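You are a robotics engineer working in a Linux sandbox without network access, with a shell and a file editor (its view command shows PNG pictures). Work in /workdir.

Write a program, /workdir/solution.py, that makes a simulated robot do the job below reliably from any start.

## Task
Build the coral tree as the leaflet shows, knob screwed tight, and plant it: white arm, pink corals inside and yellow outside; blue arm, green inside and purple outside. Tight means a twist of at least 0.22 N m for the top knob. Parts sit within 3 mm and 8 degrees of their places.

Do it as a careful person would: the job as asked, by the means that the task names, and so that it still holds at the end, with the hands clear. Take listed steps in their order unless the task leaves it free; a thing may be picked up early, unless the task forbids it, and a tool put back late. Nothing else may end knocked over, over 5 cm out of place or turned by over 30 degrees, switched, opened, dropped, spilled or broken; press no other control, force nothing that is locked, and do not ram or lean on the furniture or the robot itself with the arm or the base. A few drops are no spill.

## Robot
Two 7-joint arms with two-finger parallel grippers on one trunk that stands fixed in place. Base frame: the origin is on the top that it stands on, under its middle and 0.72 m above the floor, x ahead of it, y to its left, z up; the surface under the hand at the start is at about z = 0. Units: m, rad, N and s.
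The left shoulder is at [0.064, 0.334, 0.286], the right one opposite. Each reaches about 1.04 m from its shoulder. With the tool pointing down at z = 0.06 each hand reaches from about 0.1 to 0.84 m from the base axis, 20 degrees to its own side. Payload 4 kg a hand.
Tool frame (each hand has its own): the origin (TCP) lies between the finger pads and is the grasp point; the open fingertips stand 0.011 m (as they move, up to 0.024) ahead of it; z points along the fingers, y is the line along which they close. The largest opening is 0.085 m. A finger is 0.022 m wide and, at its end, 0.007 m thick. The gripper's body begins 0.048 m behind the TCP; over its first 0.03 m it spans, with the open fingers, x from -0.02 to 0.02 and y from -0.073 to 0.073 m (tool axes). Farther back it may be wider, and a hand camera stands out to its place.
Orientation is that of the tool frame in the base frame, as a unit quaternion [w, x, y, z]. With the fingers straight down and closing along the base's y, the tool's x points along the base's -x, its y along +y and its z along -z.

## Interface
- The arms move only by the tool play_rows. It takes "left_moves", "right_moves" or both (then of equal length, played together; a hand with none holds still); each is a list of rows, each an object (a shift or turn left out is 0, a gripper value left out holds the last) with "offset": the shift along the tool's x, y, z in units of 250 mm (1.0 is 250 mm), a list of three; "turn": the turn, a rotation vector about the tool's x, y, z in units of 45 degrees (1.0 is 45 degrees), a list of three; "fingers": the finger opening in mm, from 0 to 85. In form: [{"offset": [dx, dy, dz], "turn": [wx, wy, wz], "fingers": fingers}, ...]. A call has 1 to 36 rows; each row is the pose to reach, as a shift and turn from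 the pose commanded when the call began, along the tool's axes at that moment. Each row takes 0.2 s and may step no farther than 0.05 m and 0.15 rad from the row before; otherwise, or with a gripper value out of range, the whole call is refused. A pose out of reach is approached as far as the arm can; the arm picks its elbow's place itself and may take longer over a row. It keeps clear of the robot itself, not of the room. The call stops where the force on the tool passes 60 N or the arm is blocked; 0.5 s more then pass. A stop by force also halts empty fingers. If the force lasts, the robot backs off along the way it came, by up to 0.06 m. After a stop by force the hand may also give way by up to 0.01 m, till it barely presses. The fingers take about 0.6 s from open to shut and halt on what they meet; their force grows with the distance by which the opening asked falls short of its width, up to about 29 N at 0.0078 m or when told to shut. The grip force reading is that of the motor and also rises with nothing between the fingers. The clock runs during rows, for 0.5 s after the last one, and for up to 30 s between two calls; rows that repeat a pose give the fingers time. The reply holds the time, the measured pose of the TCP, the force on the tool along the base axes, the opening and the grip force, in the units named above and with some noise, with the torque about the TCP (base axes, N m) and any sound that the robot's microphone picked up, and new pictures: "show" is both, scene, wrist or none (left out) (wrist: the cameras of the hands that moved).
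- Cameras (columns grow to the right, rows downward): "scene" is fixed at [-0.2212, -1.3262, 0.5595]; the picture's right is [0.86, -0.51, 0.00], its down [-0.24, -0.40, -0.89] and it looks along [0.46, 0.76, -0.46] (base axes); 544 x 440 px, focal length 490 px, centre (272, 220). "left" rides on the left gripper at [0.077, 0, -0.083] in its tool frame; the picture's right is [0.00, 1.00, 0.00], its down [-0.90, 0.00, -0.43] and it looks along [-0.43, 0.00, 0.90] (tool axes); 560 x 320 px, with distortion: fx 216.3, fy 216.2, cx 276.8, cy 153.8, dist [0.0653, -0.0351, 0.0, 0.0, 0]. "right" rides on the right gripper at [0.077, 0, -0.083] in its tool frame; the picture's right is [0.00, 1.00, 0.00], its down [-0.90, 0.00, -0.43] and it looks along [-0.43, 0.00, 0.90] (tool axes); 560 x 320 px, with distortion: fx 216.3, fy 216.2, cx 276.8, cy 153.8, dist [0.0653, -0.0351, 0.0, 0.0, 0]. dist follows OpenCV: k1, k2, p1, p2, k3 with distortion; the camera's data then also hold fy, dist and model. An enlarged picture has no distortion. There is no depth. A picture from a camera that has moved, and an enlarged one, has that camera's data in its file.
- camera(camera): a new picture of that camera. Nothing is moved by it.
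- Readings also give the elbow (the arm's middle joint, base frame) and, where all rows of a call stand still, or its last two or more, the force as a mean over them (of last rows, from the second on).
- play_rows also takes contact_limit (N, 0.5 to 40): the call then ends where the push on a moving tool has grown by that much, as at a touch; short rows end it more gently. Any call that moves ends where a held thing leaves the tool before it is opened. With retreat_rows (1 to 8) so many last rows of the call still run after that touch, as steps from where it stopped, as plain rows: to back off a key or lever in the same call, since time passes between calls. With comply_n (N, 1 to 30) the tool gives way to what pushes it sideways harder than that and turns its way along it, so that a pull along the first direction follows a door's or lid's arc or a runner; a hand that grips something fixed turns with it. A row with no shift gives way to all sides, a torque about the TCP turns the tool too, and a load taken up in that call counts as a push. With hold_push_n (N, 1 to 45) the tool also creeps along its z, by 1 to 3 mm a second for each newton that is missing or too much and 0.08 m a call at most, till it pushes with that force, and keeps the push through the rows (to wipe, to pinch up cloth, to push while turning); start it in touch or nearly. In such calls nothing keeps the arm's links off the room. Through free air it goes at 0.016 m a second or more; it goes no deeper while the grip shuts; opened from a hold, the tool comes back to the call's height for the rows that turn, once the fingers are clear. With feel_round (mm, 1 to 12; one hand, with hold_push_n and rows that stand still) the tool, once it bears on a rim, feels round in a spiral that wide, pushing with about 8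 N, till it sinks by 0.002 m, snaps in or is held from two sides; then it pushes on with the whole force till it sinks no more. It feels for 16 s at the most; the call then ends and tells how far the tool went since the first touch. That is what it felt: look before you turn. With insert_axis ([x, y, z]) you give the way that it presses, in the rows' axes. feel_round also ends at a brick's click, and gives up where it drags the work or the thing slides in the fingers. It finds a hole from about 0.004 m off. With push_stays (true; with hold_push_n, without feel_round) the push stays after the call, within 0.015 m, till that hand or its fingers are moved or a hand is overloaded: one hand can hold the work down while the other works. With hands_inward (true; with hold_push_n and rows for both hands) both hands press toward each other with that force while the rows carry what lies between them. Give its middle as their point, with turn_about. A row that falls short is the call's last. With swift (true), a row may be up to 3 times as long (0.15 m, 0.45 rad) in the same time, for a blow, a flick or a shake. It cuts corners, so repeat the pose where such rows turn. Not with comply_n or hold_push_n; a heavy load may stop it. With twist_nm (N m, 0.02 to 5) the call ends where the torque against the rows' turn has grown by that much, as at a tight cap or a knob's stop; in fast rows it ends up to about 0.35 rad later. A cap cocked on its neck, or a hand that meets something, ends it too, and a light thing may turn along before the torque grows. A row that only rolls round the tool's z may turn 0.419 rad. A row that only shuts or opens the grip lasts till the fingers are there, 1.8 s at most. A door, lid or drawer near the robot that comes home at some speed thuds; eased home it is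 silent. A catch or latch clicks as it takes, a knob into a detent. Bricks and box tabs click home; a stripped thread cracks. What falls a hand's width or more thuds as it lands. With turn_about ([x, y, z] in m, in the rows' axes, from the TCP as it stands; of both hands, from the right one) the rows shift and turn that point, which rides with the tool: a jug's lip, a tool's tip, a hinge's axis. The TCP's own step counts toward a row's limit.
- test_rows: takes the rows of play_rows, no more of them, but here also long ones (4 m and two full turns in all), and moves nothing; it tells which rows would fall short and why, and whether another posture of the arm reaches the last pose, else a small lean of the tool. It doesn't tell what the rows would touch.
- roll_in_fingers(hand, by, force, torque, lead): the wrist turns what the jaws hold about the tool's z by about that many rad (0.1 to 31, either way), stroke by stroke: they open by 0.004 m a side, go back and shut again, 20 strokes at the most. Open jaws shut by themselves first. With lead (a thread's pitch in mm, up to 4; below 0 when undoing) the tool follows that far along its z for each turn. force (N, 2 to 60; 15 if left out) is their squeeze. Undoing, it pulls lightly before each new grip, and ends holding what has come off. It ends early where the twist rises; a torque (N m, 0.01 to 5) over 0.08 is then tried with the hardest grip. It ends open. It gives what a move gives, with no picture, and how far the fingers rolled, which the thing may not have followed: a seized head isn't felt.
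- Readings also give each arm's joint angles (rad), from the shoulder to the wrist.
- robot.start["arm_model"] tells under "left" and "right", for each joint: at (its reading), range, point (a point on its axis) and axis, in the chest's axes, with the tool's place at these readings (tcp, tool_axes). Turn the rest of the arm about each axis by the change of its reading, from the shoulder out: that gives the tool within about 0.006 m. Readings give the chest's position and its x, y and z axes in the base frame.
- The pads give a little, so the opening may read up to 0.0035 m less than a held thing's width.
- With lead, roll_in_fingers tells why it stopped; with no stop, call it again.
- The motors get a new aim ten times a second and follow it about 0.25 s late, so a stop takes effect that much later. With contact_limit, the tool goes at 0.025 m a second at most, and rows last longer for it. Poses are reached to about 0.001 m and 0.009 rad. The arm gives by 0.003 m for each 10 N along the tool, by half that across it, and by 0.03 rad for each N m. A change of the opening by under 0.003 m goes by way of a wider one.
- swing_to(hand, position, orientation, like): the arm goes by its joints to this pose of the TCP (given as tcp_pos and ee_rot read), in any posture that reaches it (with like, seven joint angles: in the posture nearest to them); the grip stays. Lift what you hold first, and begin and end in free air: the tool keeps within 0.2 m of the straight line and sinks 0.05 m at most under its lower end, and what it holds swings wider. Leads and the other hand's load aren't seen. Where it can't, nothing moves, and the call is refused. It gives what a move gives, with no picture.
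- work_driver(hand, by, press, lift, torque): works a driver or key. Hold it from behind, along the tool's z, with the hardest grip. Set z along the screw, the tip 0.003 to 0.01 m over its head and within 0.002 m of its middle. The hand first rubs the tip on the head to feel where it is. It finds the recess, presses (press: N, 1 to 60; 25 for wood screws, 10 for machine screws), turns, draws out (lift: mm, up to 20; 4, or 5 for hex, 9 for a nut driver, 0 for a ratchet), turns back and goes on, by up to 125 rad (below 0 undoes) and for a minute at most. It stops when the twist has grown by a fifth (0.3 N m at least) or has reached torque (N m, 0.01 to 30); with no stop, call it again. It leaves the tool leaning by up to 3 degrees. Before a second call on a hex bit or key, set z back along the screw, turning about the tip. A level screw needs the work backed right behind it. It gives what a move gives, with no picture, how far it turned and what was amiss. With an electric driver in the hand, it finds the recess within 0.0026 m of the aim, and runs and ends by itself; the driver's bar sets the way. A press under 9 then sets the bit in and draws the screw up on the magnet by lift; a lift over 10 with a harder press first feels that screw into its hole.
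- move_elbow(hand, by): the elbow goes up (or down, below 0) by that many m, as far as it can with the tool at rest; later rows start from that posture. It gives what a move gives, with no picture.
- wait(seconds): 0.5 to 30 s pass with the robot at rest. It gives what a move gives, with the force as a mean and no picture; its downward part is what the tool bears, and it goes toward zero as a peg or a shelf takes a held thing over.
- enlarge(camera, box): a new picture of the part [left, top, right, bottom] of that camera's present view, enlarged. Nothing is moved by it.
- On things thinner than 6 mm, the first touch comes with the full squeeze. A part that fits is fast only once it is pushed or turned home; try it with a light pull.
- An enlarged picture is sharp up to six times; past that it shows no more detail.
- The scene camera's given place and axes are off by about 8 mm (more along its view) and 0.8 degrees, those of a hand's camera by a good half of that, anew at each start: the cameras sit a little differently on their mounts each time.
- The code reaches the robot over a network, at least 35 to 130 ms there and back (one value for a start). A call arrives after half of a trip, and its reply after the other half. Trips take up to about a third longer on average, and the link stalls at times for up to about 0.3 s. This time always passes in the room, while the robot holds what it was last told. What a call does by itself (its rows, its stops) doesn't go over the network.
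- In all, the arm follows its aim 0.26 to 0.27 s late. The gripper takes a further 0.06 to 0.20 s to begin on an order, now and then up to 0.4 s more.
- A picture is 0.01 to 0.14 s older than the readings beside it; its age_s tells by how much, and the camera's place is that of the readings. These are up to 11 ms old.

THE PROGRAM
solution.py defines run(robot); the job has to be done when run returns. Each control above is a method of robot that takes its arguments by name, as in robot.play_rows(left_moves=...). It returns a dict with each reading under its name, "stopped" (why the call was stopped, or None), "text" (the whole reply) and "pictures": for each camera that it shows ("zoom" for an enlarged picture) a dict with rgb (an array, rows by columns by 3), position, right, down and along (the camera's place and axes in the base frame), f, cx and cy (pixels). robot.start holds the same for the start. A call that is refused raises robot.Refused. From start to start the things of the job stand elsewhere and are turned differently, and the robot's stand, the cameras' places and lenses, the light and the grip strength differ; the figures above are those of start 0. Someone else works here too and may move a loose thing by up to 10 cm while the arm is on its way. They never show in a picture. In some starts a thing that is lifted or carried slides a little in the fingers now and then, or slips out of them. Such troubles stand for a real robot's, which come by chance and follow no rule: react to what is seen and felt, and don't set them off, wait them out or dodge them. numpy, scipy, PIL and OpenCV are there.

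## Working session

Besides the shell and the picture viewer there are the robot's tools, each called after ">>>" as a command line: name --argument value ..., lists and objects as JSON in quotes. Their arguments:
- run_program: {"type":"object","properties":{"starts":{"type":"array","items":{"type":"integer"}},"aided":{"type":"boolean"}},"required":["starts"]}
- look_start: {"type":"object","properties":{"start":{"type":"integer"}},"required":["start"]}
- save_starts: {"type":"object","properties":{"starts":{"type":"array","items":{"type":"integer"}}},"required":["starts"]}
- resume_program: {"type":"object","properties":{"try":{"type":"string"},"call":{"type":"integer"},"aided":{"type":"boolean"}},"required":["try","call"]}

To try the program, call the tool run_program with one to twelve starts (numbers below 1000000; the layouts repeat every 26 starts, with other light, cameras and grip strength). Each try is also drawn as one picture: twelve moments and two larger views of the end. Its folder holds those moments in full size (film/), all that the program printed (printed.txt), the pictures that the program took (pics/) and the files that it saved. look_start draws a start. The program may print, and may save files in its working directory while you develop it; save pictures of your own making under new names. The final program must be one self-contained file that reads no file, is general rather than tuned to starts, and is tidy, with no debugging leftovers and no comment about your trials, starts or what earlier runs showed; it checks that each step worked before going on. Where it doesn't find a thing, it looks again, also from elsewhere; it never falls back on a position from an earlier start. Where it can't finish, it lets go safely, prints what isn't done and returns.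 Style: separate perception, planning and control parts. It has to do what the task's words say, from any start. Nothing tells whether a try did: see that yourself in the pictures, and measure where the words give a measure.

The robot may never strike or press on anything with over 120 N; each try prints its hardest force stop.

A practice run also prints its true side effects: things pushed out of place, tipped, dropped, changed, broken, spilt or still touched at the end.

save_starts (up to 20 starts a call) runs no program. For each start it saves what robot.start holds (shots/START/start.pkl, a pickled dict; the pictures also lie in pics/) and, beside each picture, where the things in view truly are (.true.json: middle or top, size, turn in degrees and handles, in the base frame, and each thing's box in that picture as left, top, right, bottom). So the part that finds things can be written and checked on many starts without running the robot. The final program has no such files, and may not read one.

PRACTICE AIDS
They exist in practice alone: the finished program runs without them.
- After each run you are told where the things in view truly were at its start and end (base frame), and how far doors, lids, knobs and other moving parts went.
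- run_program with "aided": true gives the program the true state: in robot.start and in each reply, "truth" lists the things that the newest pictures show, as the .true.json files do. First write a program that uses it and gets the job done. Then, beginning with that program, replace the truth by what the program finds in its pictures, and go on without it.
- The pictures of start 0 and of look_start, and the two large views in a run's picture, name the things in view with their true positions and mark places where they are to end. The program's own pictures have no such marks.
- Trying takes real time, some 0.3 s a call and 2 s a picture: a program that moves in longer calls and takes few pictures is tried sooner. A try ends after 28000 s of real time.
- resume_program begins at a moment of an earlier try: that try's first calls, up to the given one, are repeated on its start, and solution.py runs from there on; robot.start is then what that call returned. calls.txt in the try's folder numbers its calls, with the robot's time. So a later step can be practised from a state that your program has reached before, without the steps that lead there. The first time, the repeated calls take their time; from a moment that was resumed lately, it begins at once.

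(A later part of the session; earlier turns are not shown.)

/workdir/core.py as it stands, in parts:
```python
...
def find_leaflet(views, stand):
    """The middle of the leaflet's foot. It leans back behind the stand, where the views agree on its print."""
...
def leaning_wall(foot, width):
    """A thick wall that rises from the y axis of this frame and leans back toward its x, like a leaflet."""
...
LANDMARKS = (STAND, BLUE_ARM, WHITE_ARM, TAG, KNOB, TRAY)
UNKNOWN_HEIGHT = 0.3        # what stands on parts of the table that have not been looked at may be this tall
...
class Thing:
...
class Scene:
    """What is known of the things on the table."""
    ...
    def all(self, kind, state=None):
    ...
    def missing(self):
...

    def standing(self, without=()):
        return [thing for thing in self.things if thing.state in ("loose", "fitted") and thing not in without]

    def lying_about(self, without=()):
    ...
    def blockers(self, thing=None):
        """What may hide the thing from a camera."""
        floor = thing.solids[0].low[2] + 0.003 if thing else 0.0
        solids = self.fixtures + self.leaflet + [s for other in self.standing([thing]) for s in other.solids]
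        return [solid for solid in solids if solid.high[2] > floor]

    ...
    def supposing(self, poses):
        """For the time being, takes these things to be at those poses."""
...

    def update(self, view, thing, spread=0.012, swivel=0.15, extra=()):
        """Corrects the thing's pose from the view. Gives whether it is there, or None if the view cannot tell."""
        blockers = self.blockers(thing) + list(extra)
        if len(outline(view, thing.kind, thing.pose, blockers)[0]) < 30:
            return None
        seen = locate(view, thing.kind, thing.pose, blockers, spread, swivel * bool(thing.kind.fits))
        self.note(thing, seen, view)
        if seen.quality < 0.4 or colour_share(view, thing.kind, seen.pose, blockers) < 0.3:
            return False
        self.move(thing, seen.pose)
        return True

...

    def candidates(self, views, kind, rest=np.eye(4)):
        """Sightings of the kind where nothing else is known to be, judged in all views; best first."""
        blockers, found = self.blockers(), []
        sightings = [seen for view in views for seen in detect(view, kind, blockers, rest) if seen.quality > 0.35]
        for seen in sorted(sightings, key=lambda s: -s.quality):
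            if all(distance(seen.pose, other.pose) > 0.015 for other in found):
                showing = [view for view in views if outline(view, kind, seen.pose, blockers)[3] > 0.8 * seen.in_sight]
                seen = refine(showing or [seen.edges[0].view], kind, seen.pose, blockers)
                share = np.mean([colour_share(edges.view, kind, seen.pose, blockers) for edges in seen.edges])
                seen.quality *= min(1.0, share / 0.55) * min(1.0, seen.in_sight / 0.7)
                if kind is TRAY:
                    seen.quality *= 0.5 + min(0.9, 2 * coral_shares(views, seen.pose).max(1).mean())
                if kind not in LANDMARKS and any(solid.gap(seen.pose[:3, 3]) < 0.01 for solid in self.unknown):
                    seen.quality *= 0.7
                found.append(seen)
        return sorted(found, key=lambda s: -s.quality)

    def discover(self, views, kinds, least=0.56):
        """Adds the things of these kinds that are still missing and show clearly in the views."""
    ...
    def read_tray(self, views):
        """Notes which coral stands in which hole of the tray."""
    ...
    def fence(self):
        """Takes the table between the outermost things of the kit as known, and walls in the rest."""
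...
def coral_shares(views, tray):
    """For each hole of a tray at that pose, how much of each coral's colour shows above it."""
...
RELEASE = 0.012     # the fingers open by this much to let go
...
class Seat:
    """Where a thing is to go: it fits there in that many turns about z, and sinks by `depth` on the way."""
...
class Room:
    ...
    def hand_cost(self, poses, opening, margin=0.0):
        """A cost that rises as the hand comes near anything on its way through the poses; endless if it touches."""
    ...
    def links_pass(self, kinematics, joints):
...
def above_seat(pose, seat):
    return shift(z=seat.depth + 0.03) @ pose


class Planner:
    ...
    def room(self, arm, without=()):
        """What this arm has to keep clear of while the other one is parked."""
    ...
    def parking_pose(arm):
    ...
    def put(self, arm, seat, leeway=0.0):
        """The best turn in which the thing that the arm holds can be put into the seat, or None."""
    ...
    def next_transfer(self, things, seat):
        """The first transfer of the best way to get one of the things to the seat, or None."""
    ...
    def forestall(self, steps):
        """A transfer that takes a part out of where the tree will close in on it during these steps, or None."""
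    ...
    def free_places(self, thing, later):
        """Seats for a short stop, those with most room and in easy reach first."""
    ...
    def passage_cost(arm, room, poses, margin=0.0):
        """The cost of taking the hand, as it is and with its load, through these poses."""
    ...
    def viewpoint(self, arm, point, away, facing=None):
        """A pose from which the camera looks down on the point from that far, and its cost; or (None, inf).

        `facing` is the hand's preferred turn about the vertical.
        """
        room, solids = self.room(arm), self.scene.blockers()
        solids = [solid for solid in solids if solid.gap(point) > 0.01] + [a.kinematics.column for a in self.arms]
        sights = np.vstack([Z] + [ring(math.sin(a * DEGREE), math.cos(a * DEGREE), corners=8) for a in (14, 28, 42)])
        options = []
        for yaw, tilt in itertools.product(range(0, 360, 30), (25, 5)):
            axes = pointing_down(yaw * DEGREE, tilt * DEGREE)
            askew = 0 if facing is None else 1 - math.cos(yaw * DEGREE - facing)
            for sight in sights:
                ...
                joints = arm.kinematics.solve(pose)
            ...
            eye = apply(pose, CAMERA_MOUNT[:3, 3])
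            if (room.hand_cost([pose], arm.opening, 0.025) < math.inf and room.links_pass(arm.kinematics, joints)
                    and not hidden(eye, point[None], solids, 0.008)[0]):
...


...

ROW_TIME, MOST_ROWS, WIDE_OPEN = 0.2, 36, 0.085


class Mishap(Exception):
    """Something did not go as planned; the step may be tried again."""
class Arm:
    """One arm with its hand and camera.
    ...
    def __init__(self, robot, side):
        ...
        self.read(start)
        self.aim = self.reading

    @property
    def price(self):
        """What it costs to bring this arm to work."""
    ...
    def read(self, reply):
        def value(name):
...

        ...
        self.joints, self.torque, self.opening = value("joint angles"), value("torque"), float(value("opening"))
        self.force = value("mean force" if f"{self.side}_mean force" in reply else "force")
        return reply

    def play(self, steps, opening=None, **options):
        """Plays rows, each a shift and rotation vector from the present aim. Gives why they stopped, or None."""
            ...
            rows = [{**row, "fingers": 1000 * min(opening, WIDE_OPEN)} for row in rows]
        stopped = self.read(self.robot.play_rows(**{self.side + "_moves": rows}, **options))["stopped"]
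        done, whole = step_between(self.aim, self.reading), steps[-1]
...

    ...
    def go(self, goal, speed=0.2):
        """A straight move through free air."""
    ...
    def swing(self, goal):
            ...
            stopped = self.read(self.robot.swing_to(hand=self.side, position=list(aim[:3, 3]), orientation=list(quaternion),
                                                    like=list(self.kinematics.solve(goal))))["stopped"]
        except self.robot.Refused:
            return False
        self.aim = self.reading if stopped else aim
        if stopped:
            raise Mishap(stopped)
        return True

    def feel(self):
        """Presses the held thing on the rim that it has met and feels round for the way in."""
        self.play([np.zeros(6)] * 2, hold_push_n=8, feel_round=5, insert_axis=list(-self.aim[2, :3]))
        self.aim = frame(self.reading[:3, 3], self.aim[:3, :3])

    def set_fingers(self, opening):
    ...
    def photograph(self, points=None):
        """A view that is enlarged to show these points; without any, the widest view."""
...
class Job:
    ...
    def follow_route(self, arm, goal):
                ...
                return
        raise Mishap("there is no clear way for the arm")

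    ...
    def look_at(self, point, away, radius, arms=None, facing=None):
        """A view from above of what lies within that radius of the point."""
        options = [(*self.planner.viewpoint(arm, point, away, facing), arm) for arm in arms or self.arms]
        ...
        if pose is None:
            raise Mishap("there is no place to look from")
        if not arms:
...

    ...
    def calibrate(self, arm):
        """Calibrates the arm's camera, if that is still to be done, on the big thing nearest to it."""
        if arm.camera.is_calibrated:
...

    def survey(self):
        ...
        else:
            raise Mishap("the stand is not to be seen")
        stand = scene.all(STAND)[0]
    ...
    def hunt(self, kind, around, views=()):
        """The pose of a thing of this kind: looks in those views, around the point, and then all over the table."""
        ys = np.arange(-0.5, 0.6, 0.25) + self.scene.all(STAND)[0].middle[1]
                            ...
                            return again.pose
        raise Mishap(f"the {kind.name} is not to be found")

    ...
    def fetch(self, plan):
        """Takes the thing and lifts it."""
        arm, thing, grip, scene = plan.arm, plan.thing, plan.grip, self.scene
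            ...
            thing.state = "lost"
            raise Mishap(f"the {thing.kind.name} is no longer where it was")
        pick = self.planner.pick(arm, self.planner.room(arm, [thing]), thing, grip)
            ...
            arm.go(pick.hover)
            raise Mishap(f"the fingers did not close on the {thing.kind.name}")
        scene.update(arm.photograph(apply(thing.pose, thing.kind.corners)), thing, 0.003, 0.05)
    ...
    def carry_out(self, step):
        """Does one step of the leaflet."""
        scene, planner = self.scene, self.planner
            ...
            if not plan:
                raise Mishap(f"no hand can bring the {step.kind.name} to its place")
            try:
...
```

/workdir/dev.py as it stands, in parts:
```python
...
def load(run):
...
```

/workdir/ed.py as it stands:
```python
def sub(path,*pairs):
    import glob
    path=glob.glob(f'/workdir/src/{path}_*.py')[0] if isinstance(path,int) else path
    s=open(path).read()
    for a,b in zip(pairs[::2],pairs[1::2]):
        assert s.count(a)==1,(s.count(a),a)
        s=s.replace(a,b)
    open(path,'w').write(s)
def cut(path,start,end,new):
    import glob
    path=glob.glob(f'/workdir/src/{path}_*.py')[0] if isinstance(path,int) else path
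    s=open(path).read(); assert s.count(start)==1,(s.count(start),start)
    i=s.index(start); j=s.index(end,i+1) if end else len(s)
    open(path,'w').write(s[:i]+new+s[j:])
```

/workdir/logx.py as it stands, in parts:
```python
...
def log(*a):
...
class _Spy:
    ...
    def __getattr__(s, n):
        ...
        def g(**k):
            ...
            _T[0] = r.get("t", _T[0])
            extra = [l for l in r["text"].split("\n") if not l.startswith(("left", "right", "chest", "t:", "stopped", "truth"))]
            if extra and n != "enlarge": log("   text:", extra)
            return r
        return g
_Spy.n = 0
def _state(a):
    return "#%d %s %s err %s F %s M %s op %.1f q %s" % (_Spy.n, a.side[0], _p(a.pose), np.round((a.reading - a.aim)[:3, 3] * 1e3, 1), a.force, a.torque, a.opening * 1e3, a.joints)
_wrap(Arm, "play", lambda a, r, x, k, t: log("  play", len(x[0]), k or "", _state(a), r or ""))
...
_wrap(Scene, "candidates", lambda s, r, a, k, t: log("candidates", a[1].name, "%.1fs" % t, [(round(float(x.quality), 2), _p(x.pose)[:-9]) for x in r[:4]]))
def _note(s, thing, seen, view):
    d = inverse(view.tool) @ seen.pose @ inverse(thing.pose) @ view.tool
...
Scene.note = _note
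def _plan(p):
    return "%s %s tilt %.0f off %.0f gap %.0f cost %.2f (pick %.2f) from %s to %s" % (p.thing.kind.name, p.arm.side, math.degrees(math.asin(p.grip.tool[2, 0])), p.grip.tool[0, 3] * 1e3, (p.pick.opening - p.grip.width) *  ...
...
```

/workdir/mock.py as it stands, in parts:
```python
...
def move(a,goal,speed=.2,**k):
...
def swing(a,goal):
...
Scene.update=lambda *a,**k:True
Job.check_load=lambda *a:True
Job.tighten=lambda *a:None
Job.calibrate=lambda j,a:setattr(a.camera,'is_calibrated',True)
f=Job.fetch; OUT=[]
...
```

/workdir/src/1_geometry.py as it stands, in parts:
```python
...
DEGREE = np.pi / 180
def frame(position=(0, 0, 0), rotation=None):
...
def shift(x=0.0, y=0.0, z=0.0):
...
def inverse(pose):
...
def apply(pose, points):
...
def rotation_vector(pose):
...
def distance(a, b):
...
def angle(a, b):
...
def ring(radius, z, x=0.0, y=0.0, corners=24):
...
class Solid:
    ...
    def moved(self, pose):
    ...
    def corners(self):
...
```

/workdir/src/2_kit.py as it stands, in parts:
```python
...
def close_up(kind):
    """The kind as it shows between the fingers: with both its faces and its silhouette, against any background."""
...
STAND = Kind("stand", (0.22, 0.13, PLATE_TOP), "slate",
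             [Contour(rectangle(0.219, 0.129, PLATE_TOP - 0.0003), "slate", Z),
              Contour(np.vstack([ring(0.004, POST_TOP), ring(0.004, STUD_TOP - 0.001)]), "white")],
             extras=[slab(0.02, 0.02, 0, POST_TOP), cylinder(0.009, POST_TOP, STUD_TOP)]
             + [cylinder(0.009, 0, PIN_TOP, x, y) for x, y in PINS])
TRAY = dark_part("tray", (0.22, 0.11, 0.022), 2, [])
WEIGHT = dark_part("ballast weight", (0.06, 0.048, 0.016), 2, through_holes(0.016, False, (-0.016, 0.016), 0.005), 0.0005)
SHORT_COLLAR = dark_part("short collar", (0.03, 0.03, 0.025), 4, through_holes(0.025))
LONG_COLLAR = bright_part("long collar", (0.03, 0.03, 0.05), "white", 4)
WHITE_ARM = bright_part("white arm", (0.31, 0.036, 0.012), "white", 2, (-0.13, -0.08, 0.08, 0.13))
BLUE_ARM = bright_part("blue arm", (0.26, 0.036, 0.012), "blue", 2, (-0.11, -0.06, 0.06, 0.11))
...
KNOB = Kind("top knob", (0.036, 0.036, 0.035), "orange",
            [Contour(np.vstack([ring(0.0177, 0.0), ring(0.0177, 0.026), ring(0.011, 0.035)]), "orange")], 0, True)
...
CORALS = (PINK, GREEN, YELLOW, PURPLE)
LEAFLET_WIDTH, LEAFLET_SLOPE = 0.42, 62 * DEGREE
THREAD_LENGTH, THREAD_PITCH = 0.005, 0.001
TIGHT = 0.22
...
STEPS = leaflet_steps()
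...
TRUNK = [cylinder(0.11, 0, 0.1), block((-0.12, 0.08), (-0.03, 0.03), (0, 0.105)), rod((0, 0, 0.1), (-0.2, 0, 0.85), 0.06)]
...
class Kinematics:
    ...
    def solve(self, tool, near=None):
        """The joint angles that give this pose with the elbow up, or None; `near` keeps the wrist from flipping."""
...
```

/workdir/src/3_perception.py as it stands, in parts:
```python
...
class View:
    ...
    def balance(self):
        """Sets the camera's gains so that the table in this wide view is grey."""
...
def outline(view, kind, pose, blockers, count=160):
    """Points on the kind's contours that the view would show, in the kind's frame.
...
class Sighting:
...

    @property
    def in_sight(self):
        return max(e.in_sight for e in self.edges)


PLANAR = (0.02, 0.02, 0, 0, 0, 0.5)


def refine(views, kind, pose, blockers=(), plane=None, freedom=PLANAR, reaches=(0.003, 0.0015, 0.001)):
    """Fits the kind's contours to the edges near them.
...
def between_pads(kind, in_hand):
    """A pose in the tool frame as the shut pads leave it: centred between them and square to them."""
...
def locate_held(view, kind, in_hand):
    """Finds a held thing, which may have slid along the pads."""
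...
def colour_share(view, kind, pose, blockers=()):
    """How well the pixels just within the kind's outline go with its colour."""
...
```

View /workdir/tmp/a.png

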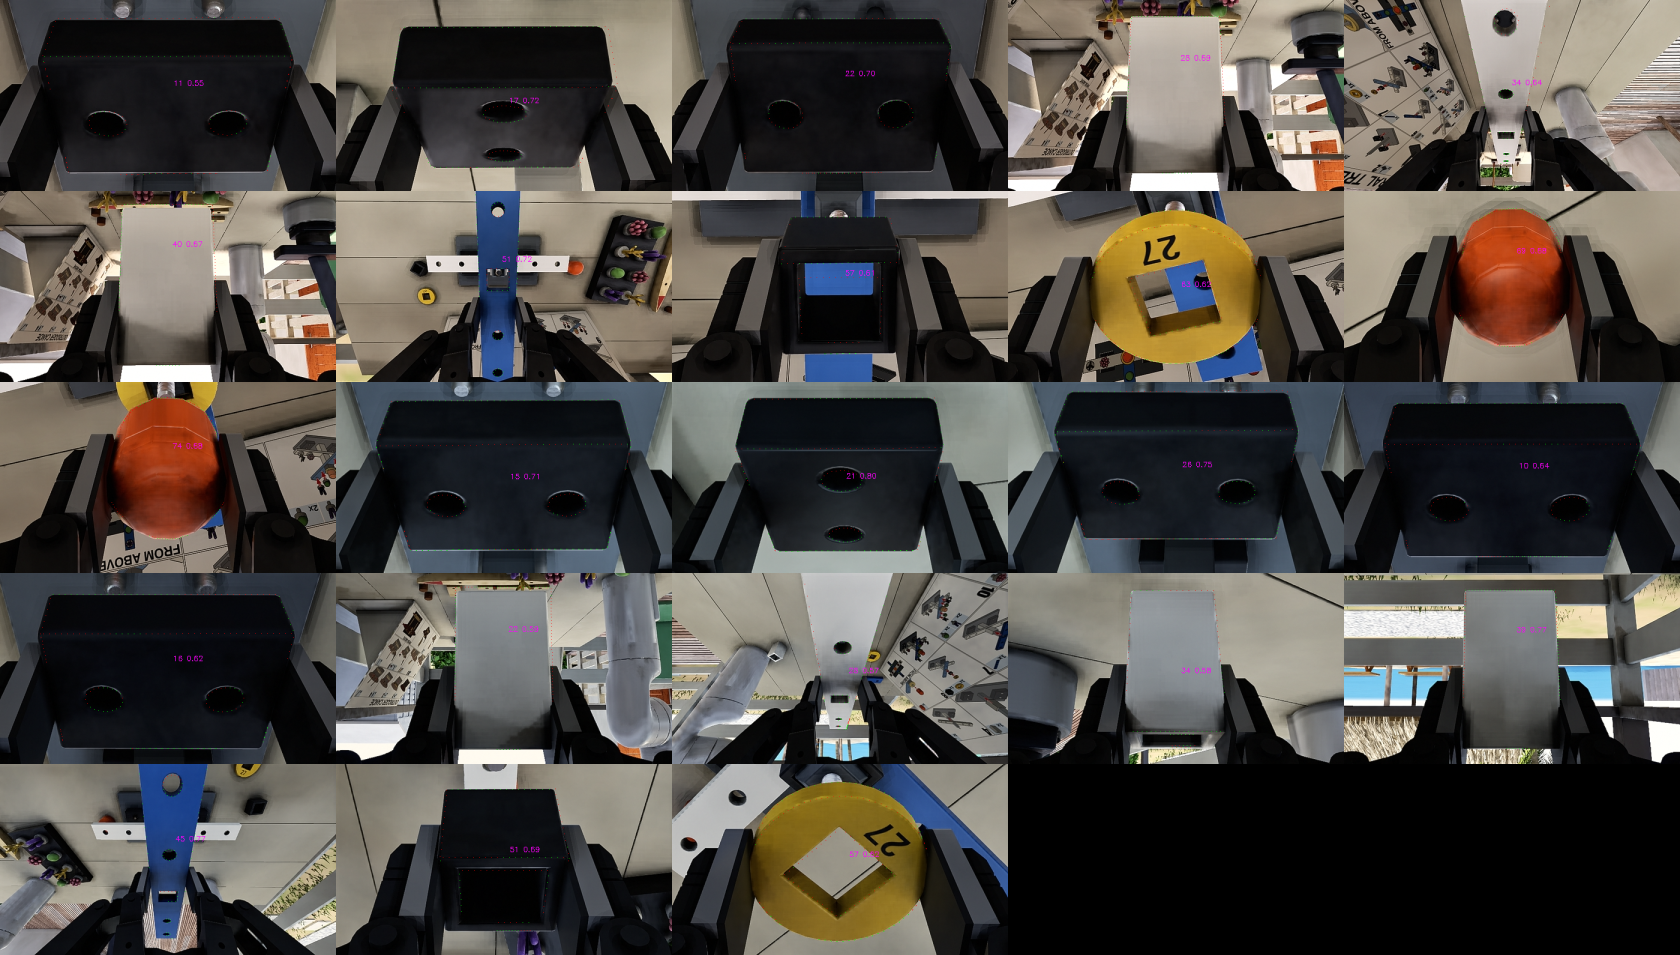

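```bash
cd /workdir; for r in 017_start2 017_start6 015_start19; do echo $r; grep -E "seen stand|FETCH" runs/$r/log.txt | sed -e 's/  */ /g' | cut -c1-110 | grep -B1 "seen stand" | grep -v "^--" | cut -c1-95; done; python - <<'E'
import pickle
G=pickle.load(open('runs/017_start2/log.pkl','rb'))
print(G['start'].keys())
E
tail -5 runs/017_start2/calls.txt | cut -c1-200; grep -n roll_in runs/017_start2/calls.txt | cut -c1-400
```

```text
017_start2
 68.1 FETCH ballast weight right tilt -12 off 0 gap 11 cost 1.80 (pick 1.13) from [ 387.1 -351.
 98.7 seen stand q 0.88 sight 0.36 col 0.94 d [-0.19 -0.89 0. ] tool [ 0.87 0.2 -0.18] rot [0.0
 144.2 FETCH ballast weight right tilt -0 off -0 gap 11 cost 2.51 (pick 0.55) from [ 120. -766.
 167.5 seen stand q 0.92 sight 0.25 col 0.93 d [0.42 0.69 0. ] tool [ 0.69 0.42 -0. ] rot [-0. 
 177.2 FETCH long collar right tilt -48 off 8 gap 11 cost 2.01 (pick 0.00) from [ 200.1 -687. 0
 201.4 seen stand q 0.88 sight 0.31 col 0.95 d [ 0.86 -0.68 0. ] tool [ 0.46 -0.86 -0.51] rot [
 259.1 FETCH long collar right tilt -48 off -0 gap 11 cost 1.88 (pick 0.00) from [ 98.7 -664.2 
 276.7 seen stand q 0.82 sight 0.32 col 0.88 d [ 0.86 -0.35 0. ] tool [ 0.24 -0.86 -0.26] rot [
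 314.1 FETCH blue arm right tilt 12 off -33 gap 11 cost 1.06 (pick 0.00) from [ 332.3 -857.5 0.
 341.1 seen stand q 0.97 sight 0.44 col 0.61 d [ 0.72 -0.01 0. ] tool [-0.7 -0.01 -0.15] rot [ 
 352.7 FETCH short collar right tilt 12 off -0 gap 11 cost 0.87 (pick 0.02) from [ 309.2 -730.7
 370.4 seen stand q 0.97 sight 0.49 col 0.61 d [0.34 0.22 0. ] tool [-0.33 0.22 -0.07] rot [ 0.
 381.5 FETCH number tag right tilt -0 off -0 gap 11 cost 0.30 (pick 0.00) from [ 391.3 -728.6 0
 397.8 seen stand q 0.96 sight 0.51 col 0.69 d [0.1 0.45 0. ] tool [ 0.02 0.46 -0. ] rot [-0. -
 445.5 FETCH top knob right tilt -0 off 0 gap 11 cost 0.19 (pick 0.02) from [ 140. -626.5 0. ] 
 463.8 seen stand q 0.94 sight 0.51 col 0.58 d [0.18 0.44 0. ] tool [-0.06 0.47 -0. ] rot [-0. 
017_start6
 49.2 FETCH ballast weight left tilt -12 off 0 gap 11 cost 2.98 (pick 0.23) from [415.1 74.5 0.
 129.8 seen stand q 0.69 sight 0.38 col 0.88 d [ 3.22 -3.5 0. ] tool [ 3.42 -3.21 -0.76] rot [-
 171.8 FETCH ballast weight left tilt -12 off -0 gap 11 cost 0.51 (pick 0.00) from [220. 81.5 0
 194.7 seen stand q 0.81 sight 0.32 col 0.85 d [ 1.64 -1.08 0. ] tool [-1.04 1.65 0.21] rot [0.
015_start19
 49.5 FETCH ballast weight right tilt -12 off 0 gap 11 cost 0.99 (pick 0.02) from [412.3 28.9 0
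 90.6 seen stand q 0.89 sight 0.35 col 0.93 d [-0.06 0.3 0. ] tool [-0.29 0.06 0.06] rot [-0.01
 99.6 FETCH ballast weight right tilt -12 off -0 gap 11 cost 0.86 (pick 0.29) from [166.7 -22.2
 120.9 seen stand q 0.96 sight 0.31 col 0.90 d [0.02 0.24 0. ] tool [ 0.23 0.02 -0.05] rot [-0.
 130.4 FETCH long collar right tilt -52 off 6 gap 11 cost 3.87 (pick 1.29) from [ 283.4 -324.2 
 151.2 seen stand q 0.78 sight 0.17 col 0.86 d [ 0.26 -0.71 0. ] tool [ 0.44 -0.25 -0.56] rot [
 229.6 FETCH long collar right tilt -52 off 6 gap 11 cost 2.56 (pick 0.33) from [180. -37. 0.] 
 246.2 seen stand q 0.80 sight 0.15 col 0.86 d [0.34 0.5 0. ] tool [ 0.31 0.34 -0.39] rot [-0.0
 259.8 FETCH blue arm right tilt -12 off -33 gap 11 cost 0.92 (pick 0.00) from [ 402.1 -471.7 0
 279.2 seen stand q 0.98 sight 0.31 col 0.39 d [ 0.84 -0.3 0. ] tool [ 0.82 0.3 -0.18] rot [0.0
 290.2 FETCH short collar right tilt -12 off -0 gap 11 cost 0.81 (pick 0.00) from [ 376.2 -379.
 307.9 seen stand q 0.81 sight 0.53 col 0.62 d [0.25 0.01 0. ] tool [-0.01 -0.25 0. ] rot [0. 0
 318.1 FETCH number tag right tilt -0 off -0 gap 11 cost 0.32 (pick 0.01) from [ 458.4 -332.3 0
 339.0 seen stand q 0.97 sight 0.44 col 0.58 d [0.26 0.12 0. ] tool [ 0.1 -0.27 -0. ] rot [-0. 
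dict_keys(['stopped', 'text', 't', 'left_tcp_pos', 'left_ee_rot', 'left_force', 'left_torque', 'left_opening', 'left_grasp_force', 'left_joint angles', 'left_elbow', 'right_tcp_pos', 'right_ee_rot', 'right_force', 'right_torque', 'right_opening', 'right_grasp_force', 'right_joint angles', 'right_elbow', 'chest position', 'chest axes', 'truth', 'pictures', 'arm_model'])
444 933.9 s play_rows
445 937.3 s play_rows
446 938.4 s play_rows
447 940.1 s play_rows
448 940.3 s enlarge
270:270 529.3 s roll_in_fingers
271:271 589.4 s roll_in_fingers
272:272 650.5 s roll_in_fingers
273:273 672.3 s roll_in_fingers
```

```bash
cd /workdir; cp -r src tmp/src_017; python - <<'E'
from ed import *
sub(4,'''    def standing(self, without=()):
        return [thing for thing in self.things if thing.state in ("loose", "fitted") and thing not in without]
''','''    def lost(self):
        return [thing for thing in self.things if thing.state == "lost"]

    def standing(self, without=()):
        return [thing for thing in self.things if thing.stands and thing not in without]
''',
'''    @property
    def solids(self):
        return [solid.moved(self.pose) for solid in self.kind.solids]
''','''    @property
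    def stands(self):
        """Whether it rests at a known place."""
        return self.state in ("loose", "fitted") and (self.base is None or self.base.stands)

    @property
    def solids(self):
        return [solid.moved(self.pose) for solid in self.kind.solids]
''',
'''        solids = self.fixtures + self.leaflet + [s for other in self.standing([thing]) for s in other.solids]
''','''        others = [other for other in self.things if other is not thing and (other.stands or other.state == "held")]
        solids = self.fixtures + self.leaflet + [solid for other in others for solid in other.solids]
''',
'''                    seen.quality *= 0.5 + min(0.9, 2 * coral_shares(views, seen.pose).max(1).mean())
''','''                    planted = sum(len(self.all(coral, "fitted")) for coral in CORALS)
                    shares = np.sort(coral_shares(views, seen.pose).max(1))[min(planted, 7):]
                    seen.quality *= 0.5 + min(0.9, 2 * shares.mean())
''')
cut(4,'    def update(self, view','    def candidates(','''    def sight(self, view, thing, spread, swivel):
        """The thing's pose, if the view shows it near its noted one; False if not, and None if it cannot tell."""
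        blockers = self.blockers(thing)
        kind = close_up(thing.kind) if distance(view.tool, thing.pose) < 0.05 else thing.kind
        if len(outline(view, kind, thing.pose, blockers)[0]) < 30:
            return None
        seen = locate(view, kind, thing.pose, blockers, spread, swivel * bool(kind.fits))
        return seen.quality > 0.4 and colour_share(view, kind, seen.pose, blockers) > 0.3 and seen

    def update(self, view, thing, spread=0.012, swivel=0.15):
        """Corrects the thing's pose from the view, or notes it as lost. Gives whether it was seen."""
        seen = self.sight(view, thing, spread, swivel)
        if seen:
            self.move(thing, seen.pose)
        elif seen is False and thing.state == "loose":
            thing.state = "lost"
        return bool(seen)

    def review(self, view):
        """Updates the things on the table that ought to be in plain sight."""
        for thing in self.standing():
            if thing.base is None and outline(view, thing.kind, thing.pose, self.blockers(thing))[3] > 0.6:
                self.update(view, thing)

''')
sub(5,'''    return shift(z=seat.depth + 0.03) @ pose''','''    return shift(z=max(seat.depth + 0.035, 0.05)) @ pose''',
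'''            if (room.hand_cost([pose], arm.opening, 0.025) < math.inf and room.links_pass(arm.kinematics, joints)''',
'''            if (self.passage_cost(arm, room, [pose], 0.025) < math.inf and room.links_pass(arm.kinematics, joints)''')
sub(6,'''        self.force = value("mean force" if f"{self.side}_mean force" in reply else "force")
        return reply
''','''        if self.load:
            self.load.pose = self.pose @ self.in_hand
        return reply["stopped"]

    def check_grip(self):
        """Notes the load as lost if the fingers have closed on nothing."""
        if self.load and self.opening < self.load.kind.size[1] - 0.005:
            thing, self.load = self.load, None
            thing.state = "lost"
            raise Mishap(f"the {thing.kind.name} has slipped out of the fingers")
''',
'''        stopped = self.read(self.robot.play_rows(**{self.side + "_moves": rows}, **options))["stopped"]''',
'''        stopped = self.read(self.robot.play_rows(**{self.side + "_moves": rows}, **options))''',
'''            self.aim = self.reading
            return stopped or "the arm fell short"
        return stopped
''','''            self.aim, stopped = self.reading, stopped or "the arm fell short"
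        self.check_grip()
        return stopped
''',
'''like=list(self.kinematics.solve(goal))))["stopped"]''','''like=list(self.kinematics.solve(goal))))''',
'''        self.aim = self.reading if stopped else aim
''','''        self.aim = self.reading if stopped else aim
        self.check_grip()
''',
'''    def feel(self):
        """Presses the held thing on the rim that it has met and feels round for the way in."""
        self.play([np.zeros(6)] * 2, hold_push_n=8, feel_round=5, insert_axis=list(-self.aim[2, :3]))
        self.aim = frame(self.reading[:3, 3], self.aim[:3, :3])
''','''    def feel(self, width):
        """Presses the held thing on the rim that it has met and feels round for the way in."""
        self.play([np.zeros(6)] * 2, hold_push_n=8, feel_round=1000 * width, insert_axis=list(-self.aim[2, :3]))
        self.aim = frame(self.reading[:3, 3], self.aim[:3, :3])

    def insert(self, goal, depth, width):
        """Lowers the load to the goal, through an opening `depth` above it. Gives whether it is in.

        A load that has slid down in the fingers is home before the tool is.
        """
        def gap():
            return self.pose[2, 3] - goal[2, 3]

        for _ in range(3):
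            for height, speed in ((depth + 0.012, CAREFUL), (depth - 0.026, CREEPING), (0.01, CAREFUL), (0.0003, CREEPING)):
                if 0 < height < gap() and self.move(shift(z=height) @ goal, speed, contact_limit=8):
                    break
            before = gap()
            if before < 0.003 or before > depth + 0.012 or not depth:
                break
            self.feel(width)
            goal = frame((*self.pose[:2, 3], goal[2, 3]), goal[:3, :3])
            if gap() < 0.012 or gap() > before - 0.002:
                break
        return gap() < min(0.6 * depth or 1, 0.012)

    def screw_down(self, torque):
        """Turns what is between the fingers down its thread. Gives whether the twist rose."""
        for _ in range(6):
            stopped = self.read(self.robot.roll_in_fingers(hand=self.side, by=31, lead=1000 * THREAD_PITCH, torque=torque))
            self.aim = self.reading
            if stopped:
                return True
        return False

    def try_twist(self, torque):
        """Grips hard and turns clockwise, up to that torque. Gives the twist that it met."""
        def felt():
            readings = []
            for _ in range(4):
                self.read(self.robot.wait(seconds=0.5))
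                readings.append(self.torque[2])
            return np.mean(readings)

        free = felt()
        self.set_fingers(0.0)
        self.play([np.r_[0, 0, 0, 0, 0, 0.003 * k] for k in range(1, MOST_ROWS + 1)], twist_nm=torque)
        return felt() - free
''',
'''ROW_TIME, MOST_ROWS, WIDE_OPEN = 0.2, 36, 0.085
''','''ROW_TIME, MOST_ROWS, WIDE_OPEN = 0.2, 36, 0.085
CAREFUL, CREEPING = 0.025, 0.01     # speeds where a touch is possible, and where it is likely
''')
E
cat > src/7_job.py <<'E'


class Pilot:
    """Brings one arm at a time through free air to where it is needed; the other one waits out of the way."""

    def __init__(self, planner):
        self.planner = planner

    def travel(self, arm, goal):
        for other in self.planner.arms:
            if other is not arm:
                self.park(other)
        arm.is_parked = False
        self.follow_route(arm, goal)

    def park(self, arm):
        if not arm.is_parked:
            self.follow_route(arm, self.planner.parking_pose(arm))
            arm.is_parked = True

    def follow_route(self, arm, goal):
        for floor in (0.25, 0.4) if self.planner.scene.lost() else (0.0, 0.2, 0.3, 0.4):
            route = self.planner.route(arm, goal, floor)
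            if route is None:
                break
            up, down = route
            for pose in up[1:]:
                arm.go(pose)
            if arm.swing(down[0]):
                for pose in down[1:]:
                    arm.go(pose)
                return
        raise Mishap("there is no clear way for the arm")


# ======================================================================================
# The job
# ======================================================================================

OTHERS = (WEIGHT, LONG_COLLAR, SHORT_COLLAR)


class Lookout:
    """Takes the cameras to where they can tell the scene what it lacks."""

    def __init__(self, planner, pilot):
        self.planner, self.pilot, self.scene, self.arms = planner, pilot, planner.scene, planner.arms

    def look_at(self, arm, point, away, radius, facing=None):
        """A view from above of what lies within that radius of the point."""
        pose, _ = self.planner.viewpoint(arm, point, away, facing)
        if pose is None:
            raise Mishap("there is no place to look from")
        self.pilot.travel(arm, pose)
        if arm.camera.gains is None:
            arm.photograph().balance()
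        return arm.photograph(point + ring(radius, 0))

    def glance(self, point, away, radius, facing=None):
        """Like look_at with the handier arm; gives a list, which is empty if no camera can get there."""
        costs = {arm: self.planner.viewpoint(arm, point, away, facing)[1] + 2 * arm.price for arm in self.arms}
        arm = min(costs, key=costs.get)
        if costs[arm] == math.inf:
            return []
        self.calibrate(arm)
        return [self.look_at(arm, point, away, radius, facing)]

    def calibrate(self, arm):
        """Calibrates the arm's camera, if that is still to be done, on the big thing nearest to it."""
        scene = self.scene
        if arm.camera.is_calibrated:
            return
        mark = min((thing for thing in scene.things if thing.kind in (STAND, TRAY)),
                   key=lambda thing: abs(thing.middle - arm.kinematics.shoulder)[1] - thing.stands)
        views = [self.look_at(arm, mark.middle, away, radius, facing) for away, radius, facing in (
            (0.26, 0.13, np.pi / 2), (0.45, 0.3, np.pi), (0.26, 0.13, -np.pi / 2), (0.4, 0.25, 0))
            if self.planner.viewpoint(arm, mark.middle, away, facing)[0] is not None]
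        with scene.supposing({thing: thing.pose for thing in scene.things}):
            arm.camera.is_calibrated = scene.calibrate(views)

    def survey(self):
        """Finds the leaflet and all things of the kit, and calibrates the first camera."""
        scene, arm, views = self.scene, self.arms[0], []
        for each in self.arms:
            each.move(shift(z=UNKNOWN_HEIGHT + 0.08 - each.pose[2, 3]) @ each.pose)
        for y in (-0.3, 0.1, -0.7, 0.4):
            views.append(self.look_at(arm, np.array([0.26, y, 0]), 0.48, 0.35, 0))
            scene.discover(views[-1:], [STAND], 0.5)
            if scene.all(STAND):
                break
        else:
            raise Mishap("the stand is not to be seen")
        stand = scene.all(STAND)[0]
        views += [self.look_at(arm, stand.middle + y * Y, 0.47, 0.26, np.pi) for y in (-0.28, 0.0, 0.28)]
        scene.leaflet = leaning_wall(find_leaflet(views[-3:], stand.pose), LEAFLET_WIDTH + 0.04)
        scene.fence()
        views += [self.look_at(arm, stand.middle + 0.08 * Z, 0.23, 0.115, facing) for facing in (np.pi / 2, -np.pi / 2)]
        scene.calibrate(views)
        scene.leaflet = leaning_wall(find_leaflet(views[:-2], stand.pose), LEAFLET_WIDTH + 0.04)
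        scene.discover(views[:-2], LANDMARKS)
        arm.camera.is_calibrated = scene.calibrate(views)
        scene.fence()
        scene.discover(views, OTHERS)
        for kind in LANDMARKS + OTHERS:
            while kind in scene.missing():
                scene.things.append(Thing(kind, self.hunt(kind, stand.middle, views)))
                scene.fence()
        scene.read_tray(views)

    def hunt(self, kind, around, views=()):
        """The pose of a thing of this kind: looks in those views, around the point, and then all over the table."""
        ys = np.arange(-0.5, 0.6, 0.25) + self.scene.all(STAND)[0].middle[1]
        places = [(np.array([x, y, 0]), facing) for y in ys for x, facing in ((0.12, 0), (0.38, np.pi))]
        places = [(around * (1, 1, 0), None)] + sorted(places, key=lambda place: np.linalg.norm(place[0] - around))
        tried, radius = [], kind.radius + 0.04
        for point, facing in [(None, None)] * bool(views) + places:
            if point is not None:
                views = self.glance(point, 0.45, 0.24, facing)
            for seen in self.scene.candidates(views, kind)[:2]:
                middle = apply(seen.pose, kind.middle)
                if seen.quality > 0.3 and all(np.linalg.norm(middle - other) > 0.02 for other in tried):
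                    tried.append(middle)
                    close = self.glance(middle, 0.23 + kind.corners[:, 2].max(), radius) or self.glance(middle, 0.45, radius)
                    for again in self.scene.candidates(close, kind)[:1]:
                        if again.quality > 0.55:
                            return again.pose
        raise Mishap(f"the {kind.name} is not to be found")

    def find_lost(self):
        for thing in self.scene.lost():
            pose = self.hunt(thing.kind, thing.middle)
            alike = [pose @ way for way in Seat(pose, thing.kind.fits or 1).ways]
            self.scene.move(thing, min(alike, key=lambda each: angle(each, thing.pose)))
            thing.state = "loose"

    def review(self, point):
        """Looks whether the things round the point are still where they were."""
        for view in self.glance(point * (1, 1, 0), 0.4, 0.17):
            self.scene.review(view)


class Job:
    def __init__(self, robot):
        self.arms = [Arm(robot, side) for side in ("right", "left")]
        self.scene = Scene(TRUNK + [arm.kinematics.column for arm in self.arms])
        self.planner = Planner(self.scene, self.arms)
        self.pilot = Pilot(self.planner)
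        self.lookout = Lookout(self.planner, self.pilot)
        self.done = {}          # for each step that is done, its part

    def fetch(self, plan):
        """Takes the thing and lifts it."""
        arm, thing, grip, scene = plan.arm, plan.thing, plan.grip, self.scene
        self.lookout.calibrate(arm)
        arm.set_fingers(plan.pick.opening)
        self.pilot.travel(arm, plan.pick.hover)
        scene.update(arm.photograph(), thing.base or thing)
        pick = thing.stands and self.planner.pick(arm, self.planner.room(arm, [thing]), thing, grip)
        if not pick:
            raise Mishap(f"the {thing.kind.name} is no longer where it was")
        if pick.opening != plan.pick.opening:
            arm.set_fingers(pick.opening)
        arm.go(pick.hover)
        try:
            if arm.move(pick.grasp, CAREFUL, contact_limit=5):
                raise Mishap(f"the fingers met something on the way to the {thing.kind.name}")
            scene.sight(arm.photograph(), thing, 0.004, 0.05)
            arm.set_fingers(0.0)
            if abs(arm.opening - grip.width) > 0.0035:
                raise Mishap(f"the fingers did not close on the {thing.kind.name}")
        except Mishap:
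            arm.set_fingers(pick.opening)
            arm.go(pick.hover)
            raise
        arm.load, arm.in_hand = thing, between_pads(thing.kind, inverse(arm.pose) @ thing.pose)
        thing.state, thing.base = "held", None
        arm.go(shift(z=0.02) @ arm.pose, 0.05)
        arm.go(pick.hover)

    def deliver(self, arm, seat, turned):
        """Brings the arm's load to the seat and lets go of it there."""
        thing, scene = arm.load, self.scene

        def goal():
            return seat.pose @ turned @ inverse(arm.in_hand)

        self.pilot.travel(arm, above_seat(goal(), seat))
        for width in (0.005, 0.007, 0.01):
            view = arm.photograph()
            if thing.kind in (WHITE_ARM, BLUE_ARM):
                seen = locate_held(view, thing.kind, arm.in_hand)
                if seen.quality > 0.45:
                    arm.in_hand = inverse(view.tool) @ seen.pose
            if seat.base:
                scene.update(view, seat.base, 0.008 if seat.base.base is None else 0.002, 0.0)
            if scene.lost():
                self.lookout.find_lost()
                turned = self.planner.put(arm, seat, 0.003)
                if turned is None:
                    break
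                self.pilot.travel(arm, above_seat(goal(), seat))
                continue
            arm.go(above_seat(goal(), seat))
            if arm.insert(goal(), seat.depth, width):
                thing.pose, thing.base, arm.load = seat.pose @ turned, seat.base, None
                thing.state = "loose" if seat.base is None or seat.base.kind is TRAY else "fitted"
                return self.let_go(arm, thing, seat)
            arm.go(shift(z=(above_seat(goal(), seat) - arm.pose)[2, 3]) @ arm.pose, 0.05)
        raise Mishap(f"the {thing.kind.name} does not go into its place")

    def let_go(self, arm, thing, seat):
        opening = arm.opening + RELEASE
        if thing.kind is KNOB and seat.base:
            arm.screw_down(1.5 * TIGHT)
            arm.try_twist(1.5 * TIGHT)
        arm.set_fingers(opening)
        arm.go(shift(z=max(seat.depth + 0.035, 0.08)) @ arm.pose, 0.12)
        self.scene.sight(arm.photograph(apply(thing.pose, thing.kind.corners)), thing, 0.003, 0.05)

    def set_aside(self, arm):
        """Puts the arm's load down at a free place."""
        for leeway, seat in itertools.product((0.0, 0.003), self.planner.free_places(arm.load, {})):
            turned = self.planner.put(arm, seat, leeway)
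            if turned is not None:
                return self.deliver(arm, seat, turned)
        raise Mishap(f"there is no place to put the {arm.load.kind.name} down")

    def carry_out(self, step):
        """Does one step of the leaflet."""
        scene, planner = self.scene, self.planner
        ahead = [later for later in STEPS[STEPS.index(step):] if later.base is STAND]
        for _ in range(12):
            self.lookout.find_lost()
            plan = step.kind is WHITE_ARM and planner.forestall(ahead)
            plan = plan or planner.next_transfer(scene.all(step.kind, "loose"), planner.seat(step))
            if not plan:
                raise Mishap(f"no hand can bring the {step.kind.name} to its place")
            try:
                self.fetch(plan)
                self.deliver(plan.arm, plan.seat, plan.turned)
            except Mishap as mishap:
                print(f"Trying again, as {mishap}.")
                if plan.arm.load:
                    self.set_aside(plan.arm)
                if not scene.lost():
                    self.lookout.review(plan.thing.middle)
            if plan.thing.state == "fitted":
                self.done[step] = plan.thing
                return
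        raise Mishap(f"the {step.kind.name} did not reach its place in many attempts")

    def build(self):
        self.lookout.survey()
        for step in STEPS:
            self.carry_out(step)
            if step.kind is KNOB:
                for view in self.lookout.glance(self.scene.all(WHITE_ARM)[0].middle, 0.33, 0.16):
                    for kind in (BLUE_ARM, WHITE_ARM):
                        self.scene.update(view, self.scene.all(kind)[0], 0.003, 0.06)
        self.lookout.glance(self.scene.all(WHITE_ARM)[0].middle, 0.33, 0.16)
        for arm in self.arms:
            self.pilot.park(arm)


def run(robot):
    Job(robot).build()
E
python - <<'E'
from ed import *
sub('logx.py','''            extra = [l for l in r["text"].split("\\n") if not l.startswith(("left", "right", "chest", "t:", "stopped", "truth"))]
''','''            extra = [l for l in r["text"].split("\\n") if not l.startswith(("left", "right", "chest", "t:", "truth") + ("stopped",) * (n == "play_rows"))]
            if n in ("wait", "roll_in_fingers"): extra += [n] + [(q, r[q]) for q in r if q.endswith(("torque", "force", "tcp_pos", "opening"))]
''','a.force, a.torque','np.array(_Spy.last[a.side + "_force"]), a.torque')
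cut('logx.py','def _note(','def _plan(','''_locate = locate
def locate(view, kind, pose, blockers=(), *a, **k):
    seen = _locate(view, kind, pose, blockers, *a, **k)
    if _sys._getframe(1).f_code.co_name in ("sight", "locate_held"):
        d = inverse(view.tool) @ seen.pose @ inverse(pose) @ view.tool
        m = apply(seen.pose, kind.middle) - apply(pose, kind.middle)
        log("    seen", kind.name, _sys._getframe(2).f_code.co_name, "q %.2f sight %.2f col %.2f" % (seen.quality, seen.in_sight, colour_share(view, kind, seen.pose, blockers)), "d", m * 1e3, "tool", m @ view.tool[:3, :3] * 1e3, "rot", rotation_vector(d) / DEGREE)
    return seen
_check = Arm.check_grip
def _checked(a):
    try:
        _check(a)
    except Mishap:
        log("DROP", _state(a), _Spy.last["stopped"]); raise
Arm.check_grip = _checked
''')
sub('mock.py','Job.check_load=lambda *a:True\nJob.tighten=lambda *a:None\nJob.calibrate=','Scene.sight=lambda *a:True\nScene.review=lambda *a:None\ncore.locate_held=lambda *a:Sighting(None,0,[])\nArm.screw_down=lambda *a:True\nArm.try_twist=lambda *a:.33\nLookout.calibrate=')
E
python build.py logx.py; python mock.py 0 3
```

```text
unused: lean
0 cpu 31 sim 507 bal:r t-12 o0 g11 c1.4 | bal*RELAY:r t-30 o-6 g4 c6.9 | bal:r t-0 o-0 g11 c1.9 | lon:r t62 o-6 g11 c2.1 | whi:r t-22 o50 g11 c1.5 | lon:r t-48 o-8 g11 c2.0 | blu:r t-12 o-33 g11 c1.0 | sho:r t-0 o-0 g11 c0.8 | num:r t-12 o2 g11 c0.5 | top*RELAY:r t-22 o3 g11 c2.7 | top:r t-0 o-0 g11 c0.3 | pin:r t-12 o-2 g11 c1.6 | pin:r t-22 o-3 g11 c2.9 | yel:r t-12 o-1 g11 c0.8 | yel:r t-12 o-0 g11 c1.7 | gre:r t-12 o-2 g11 c0.9 | gre:r t-12 o-2 g11 c1.4 | pur:r t-0 o-0 g11 c0.4 | pur:r t12 o1 g11 c0.6
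3 cpu 11 sim 488 bal:l t-12 o-0 g11 c2.9 | bal:r t-22 o0 g11 c2.0 | lon:r t-48 o8 g11 c1.9 | whi:r t-22 o50 g11 c1.4 | lon:l t48 o0 g11 c3.4 | blu:r t-12 o33 g11 c2.0 | sho:r t-12 o-0 g11 c0.9 | num:r t-0 o0 g11 c0.3 | top:r t-0 o-0 g11 c0.2 | pin:r t-22 o2 g11 c1.3 | pin:r t-12 o-2 g11 c1.6 | yel:r t12 o0 g11 c1.1 | yel:r t-12 o2 g11 c1.0 | gre:r t-0 o0 g11 c0.4 | gre:r t-0 o0 g11 c0.5 | pur:r t-0 o0 g11 c0.5 | pur:r t-0 o0 g11 c0.5
```

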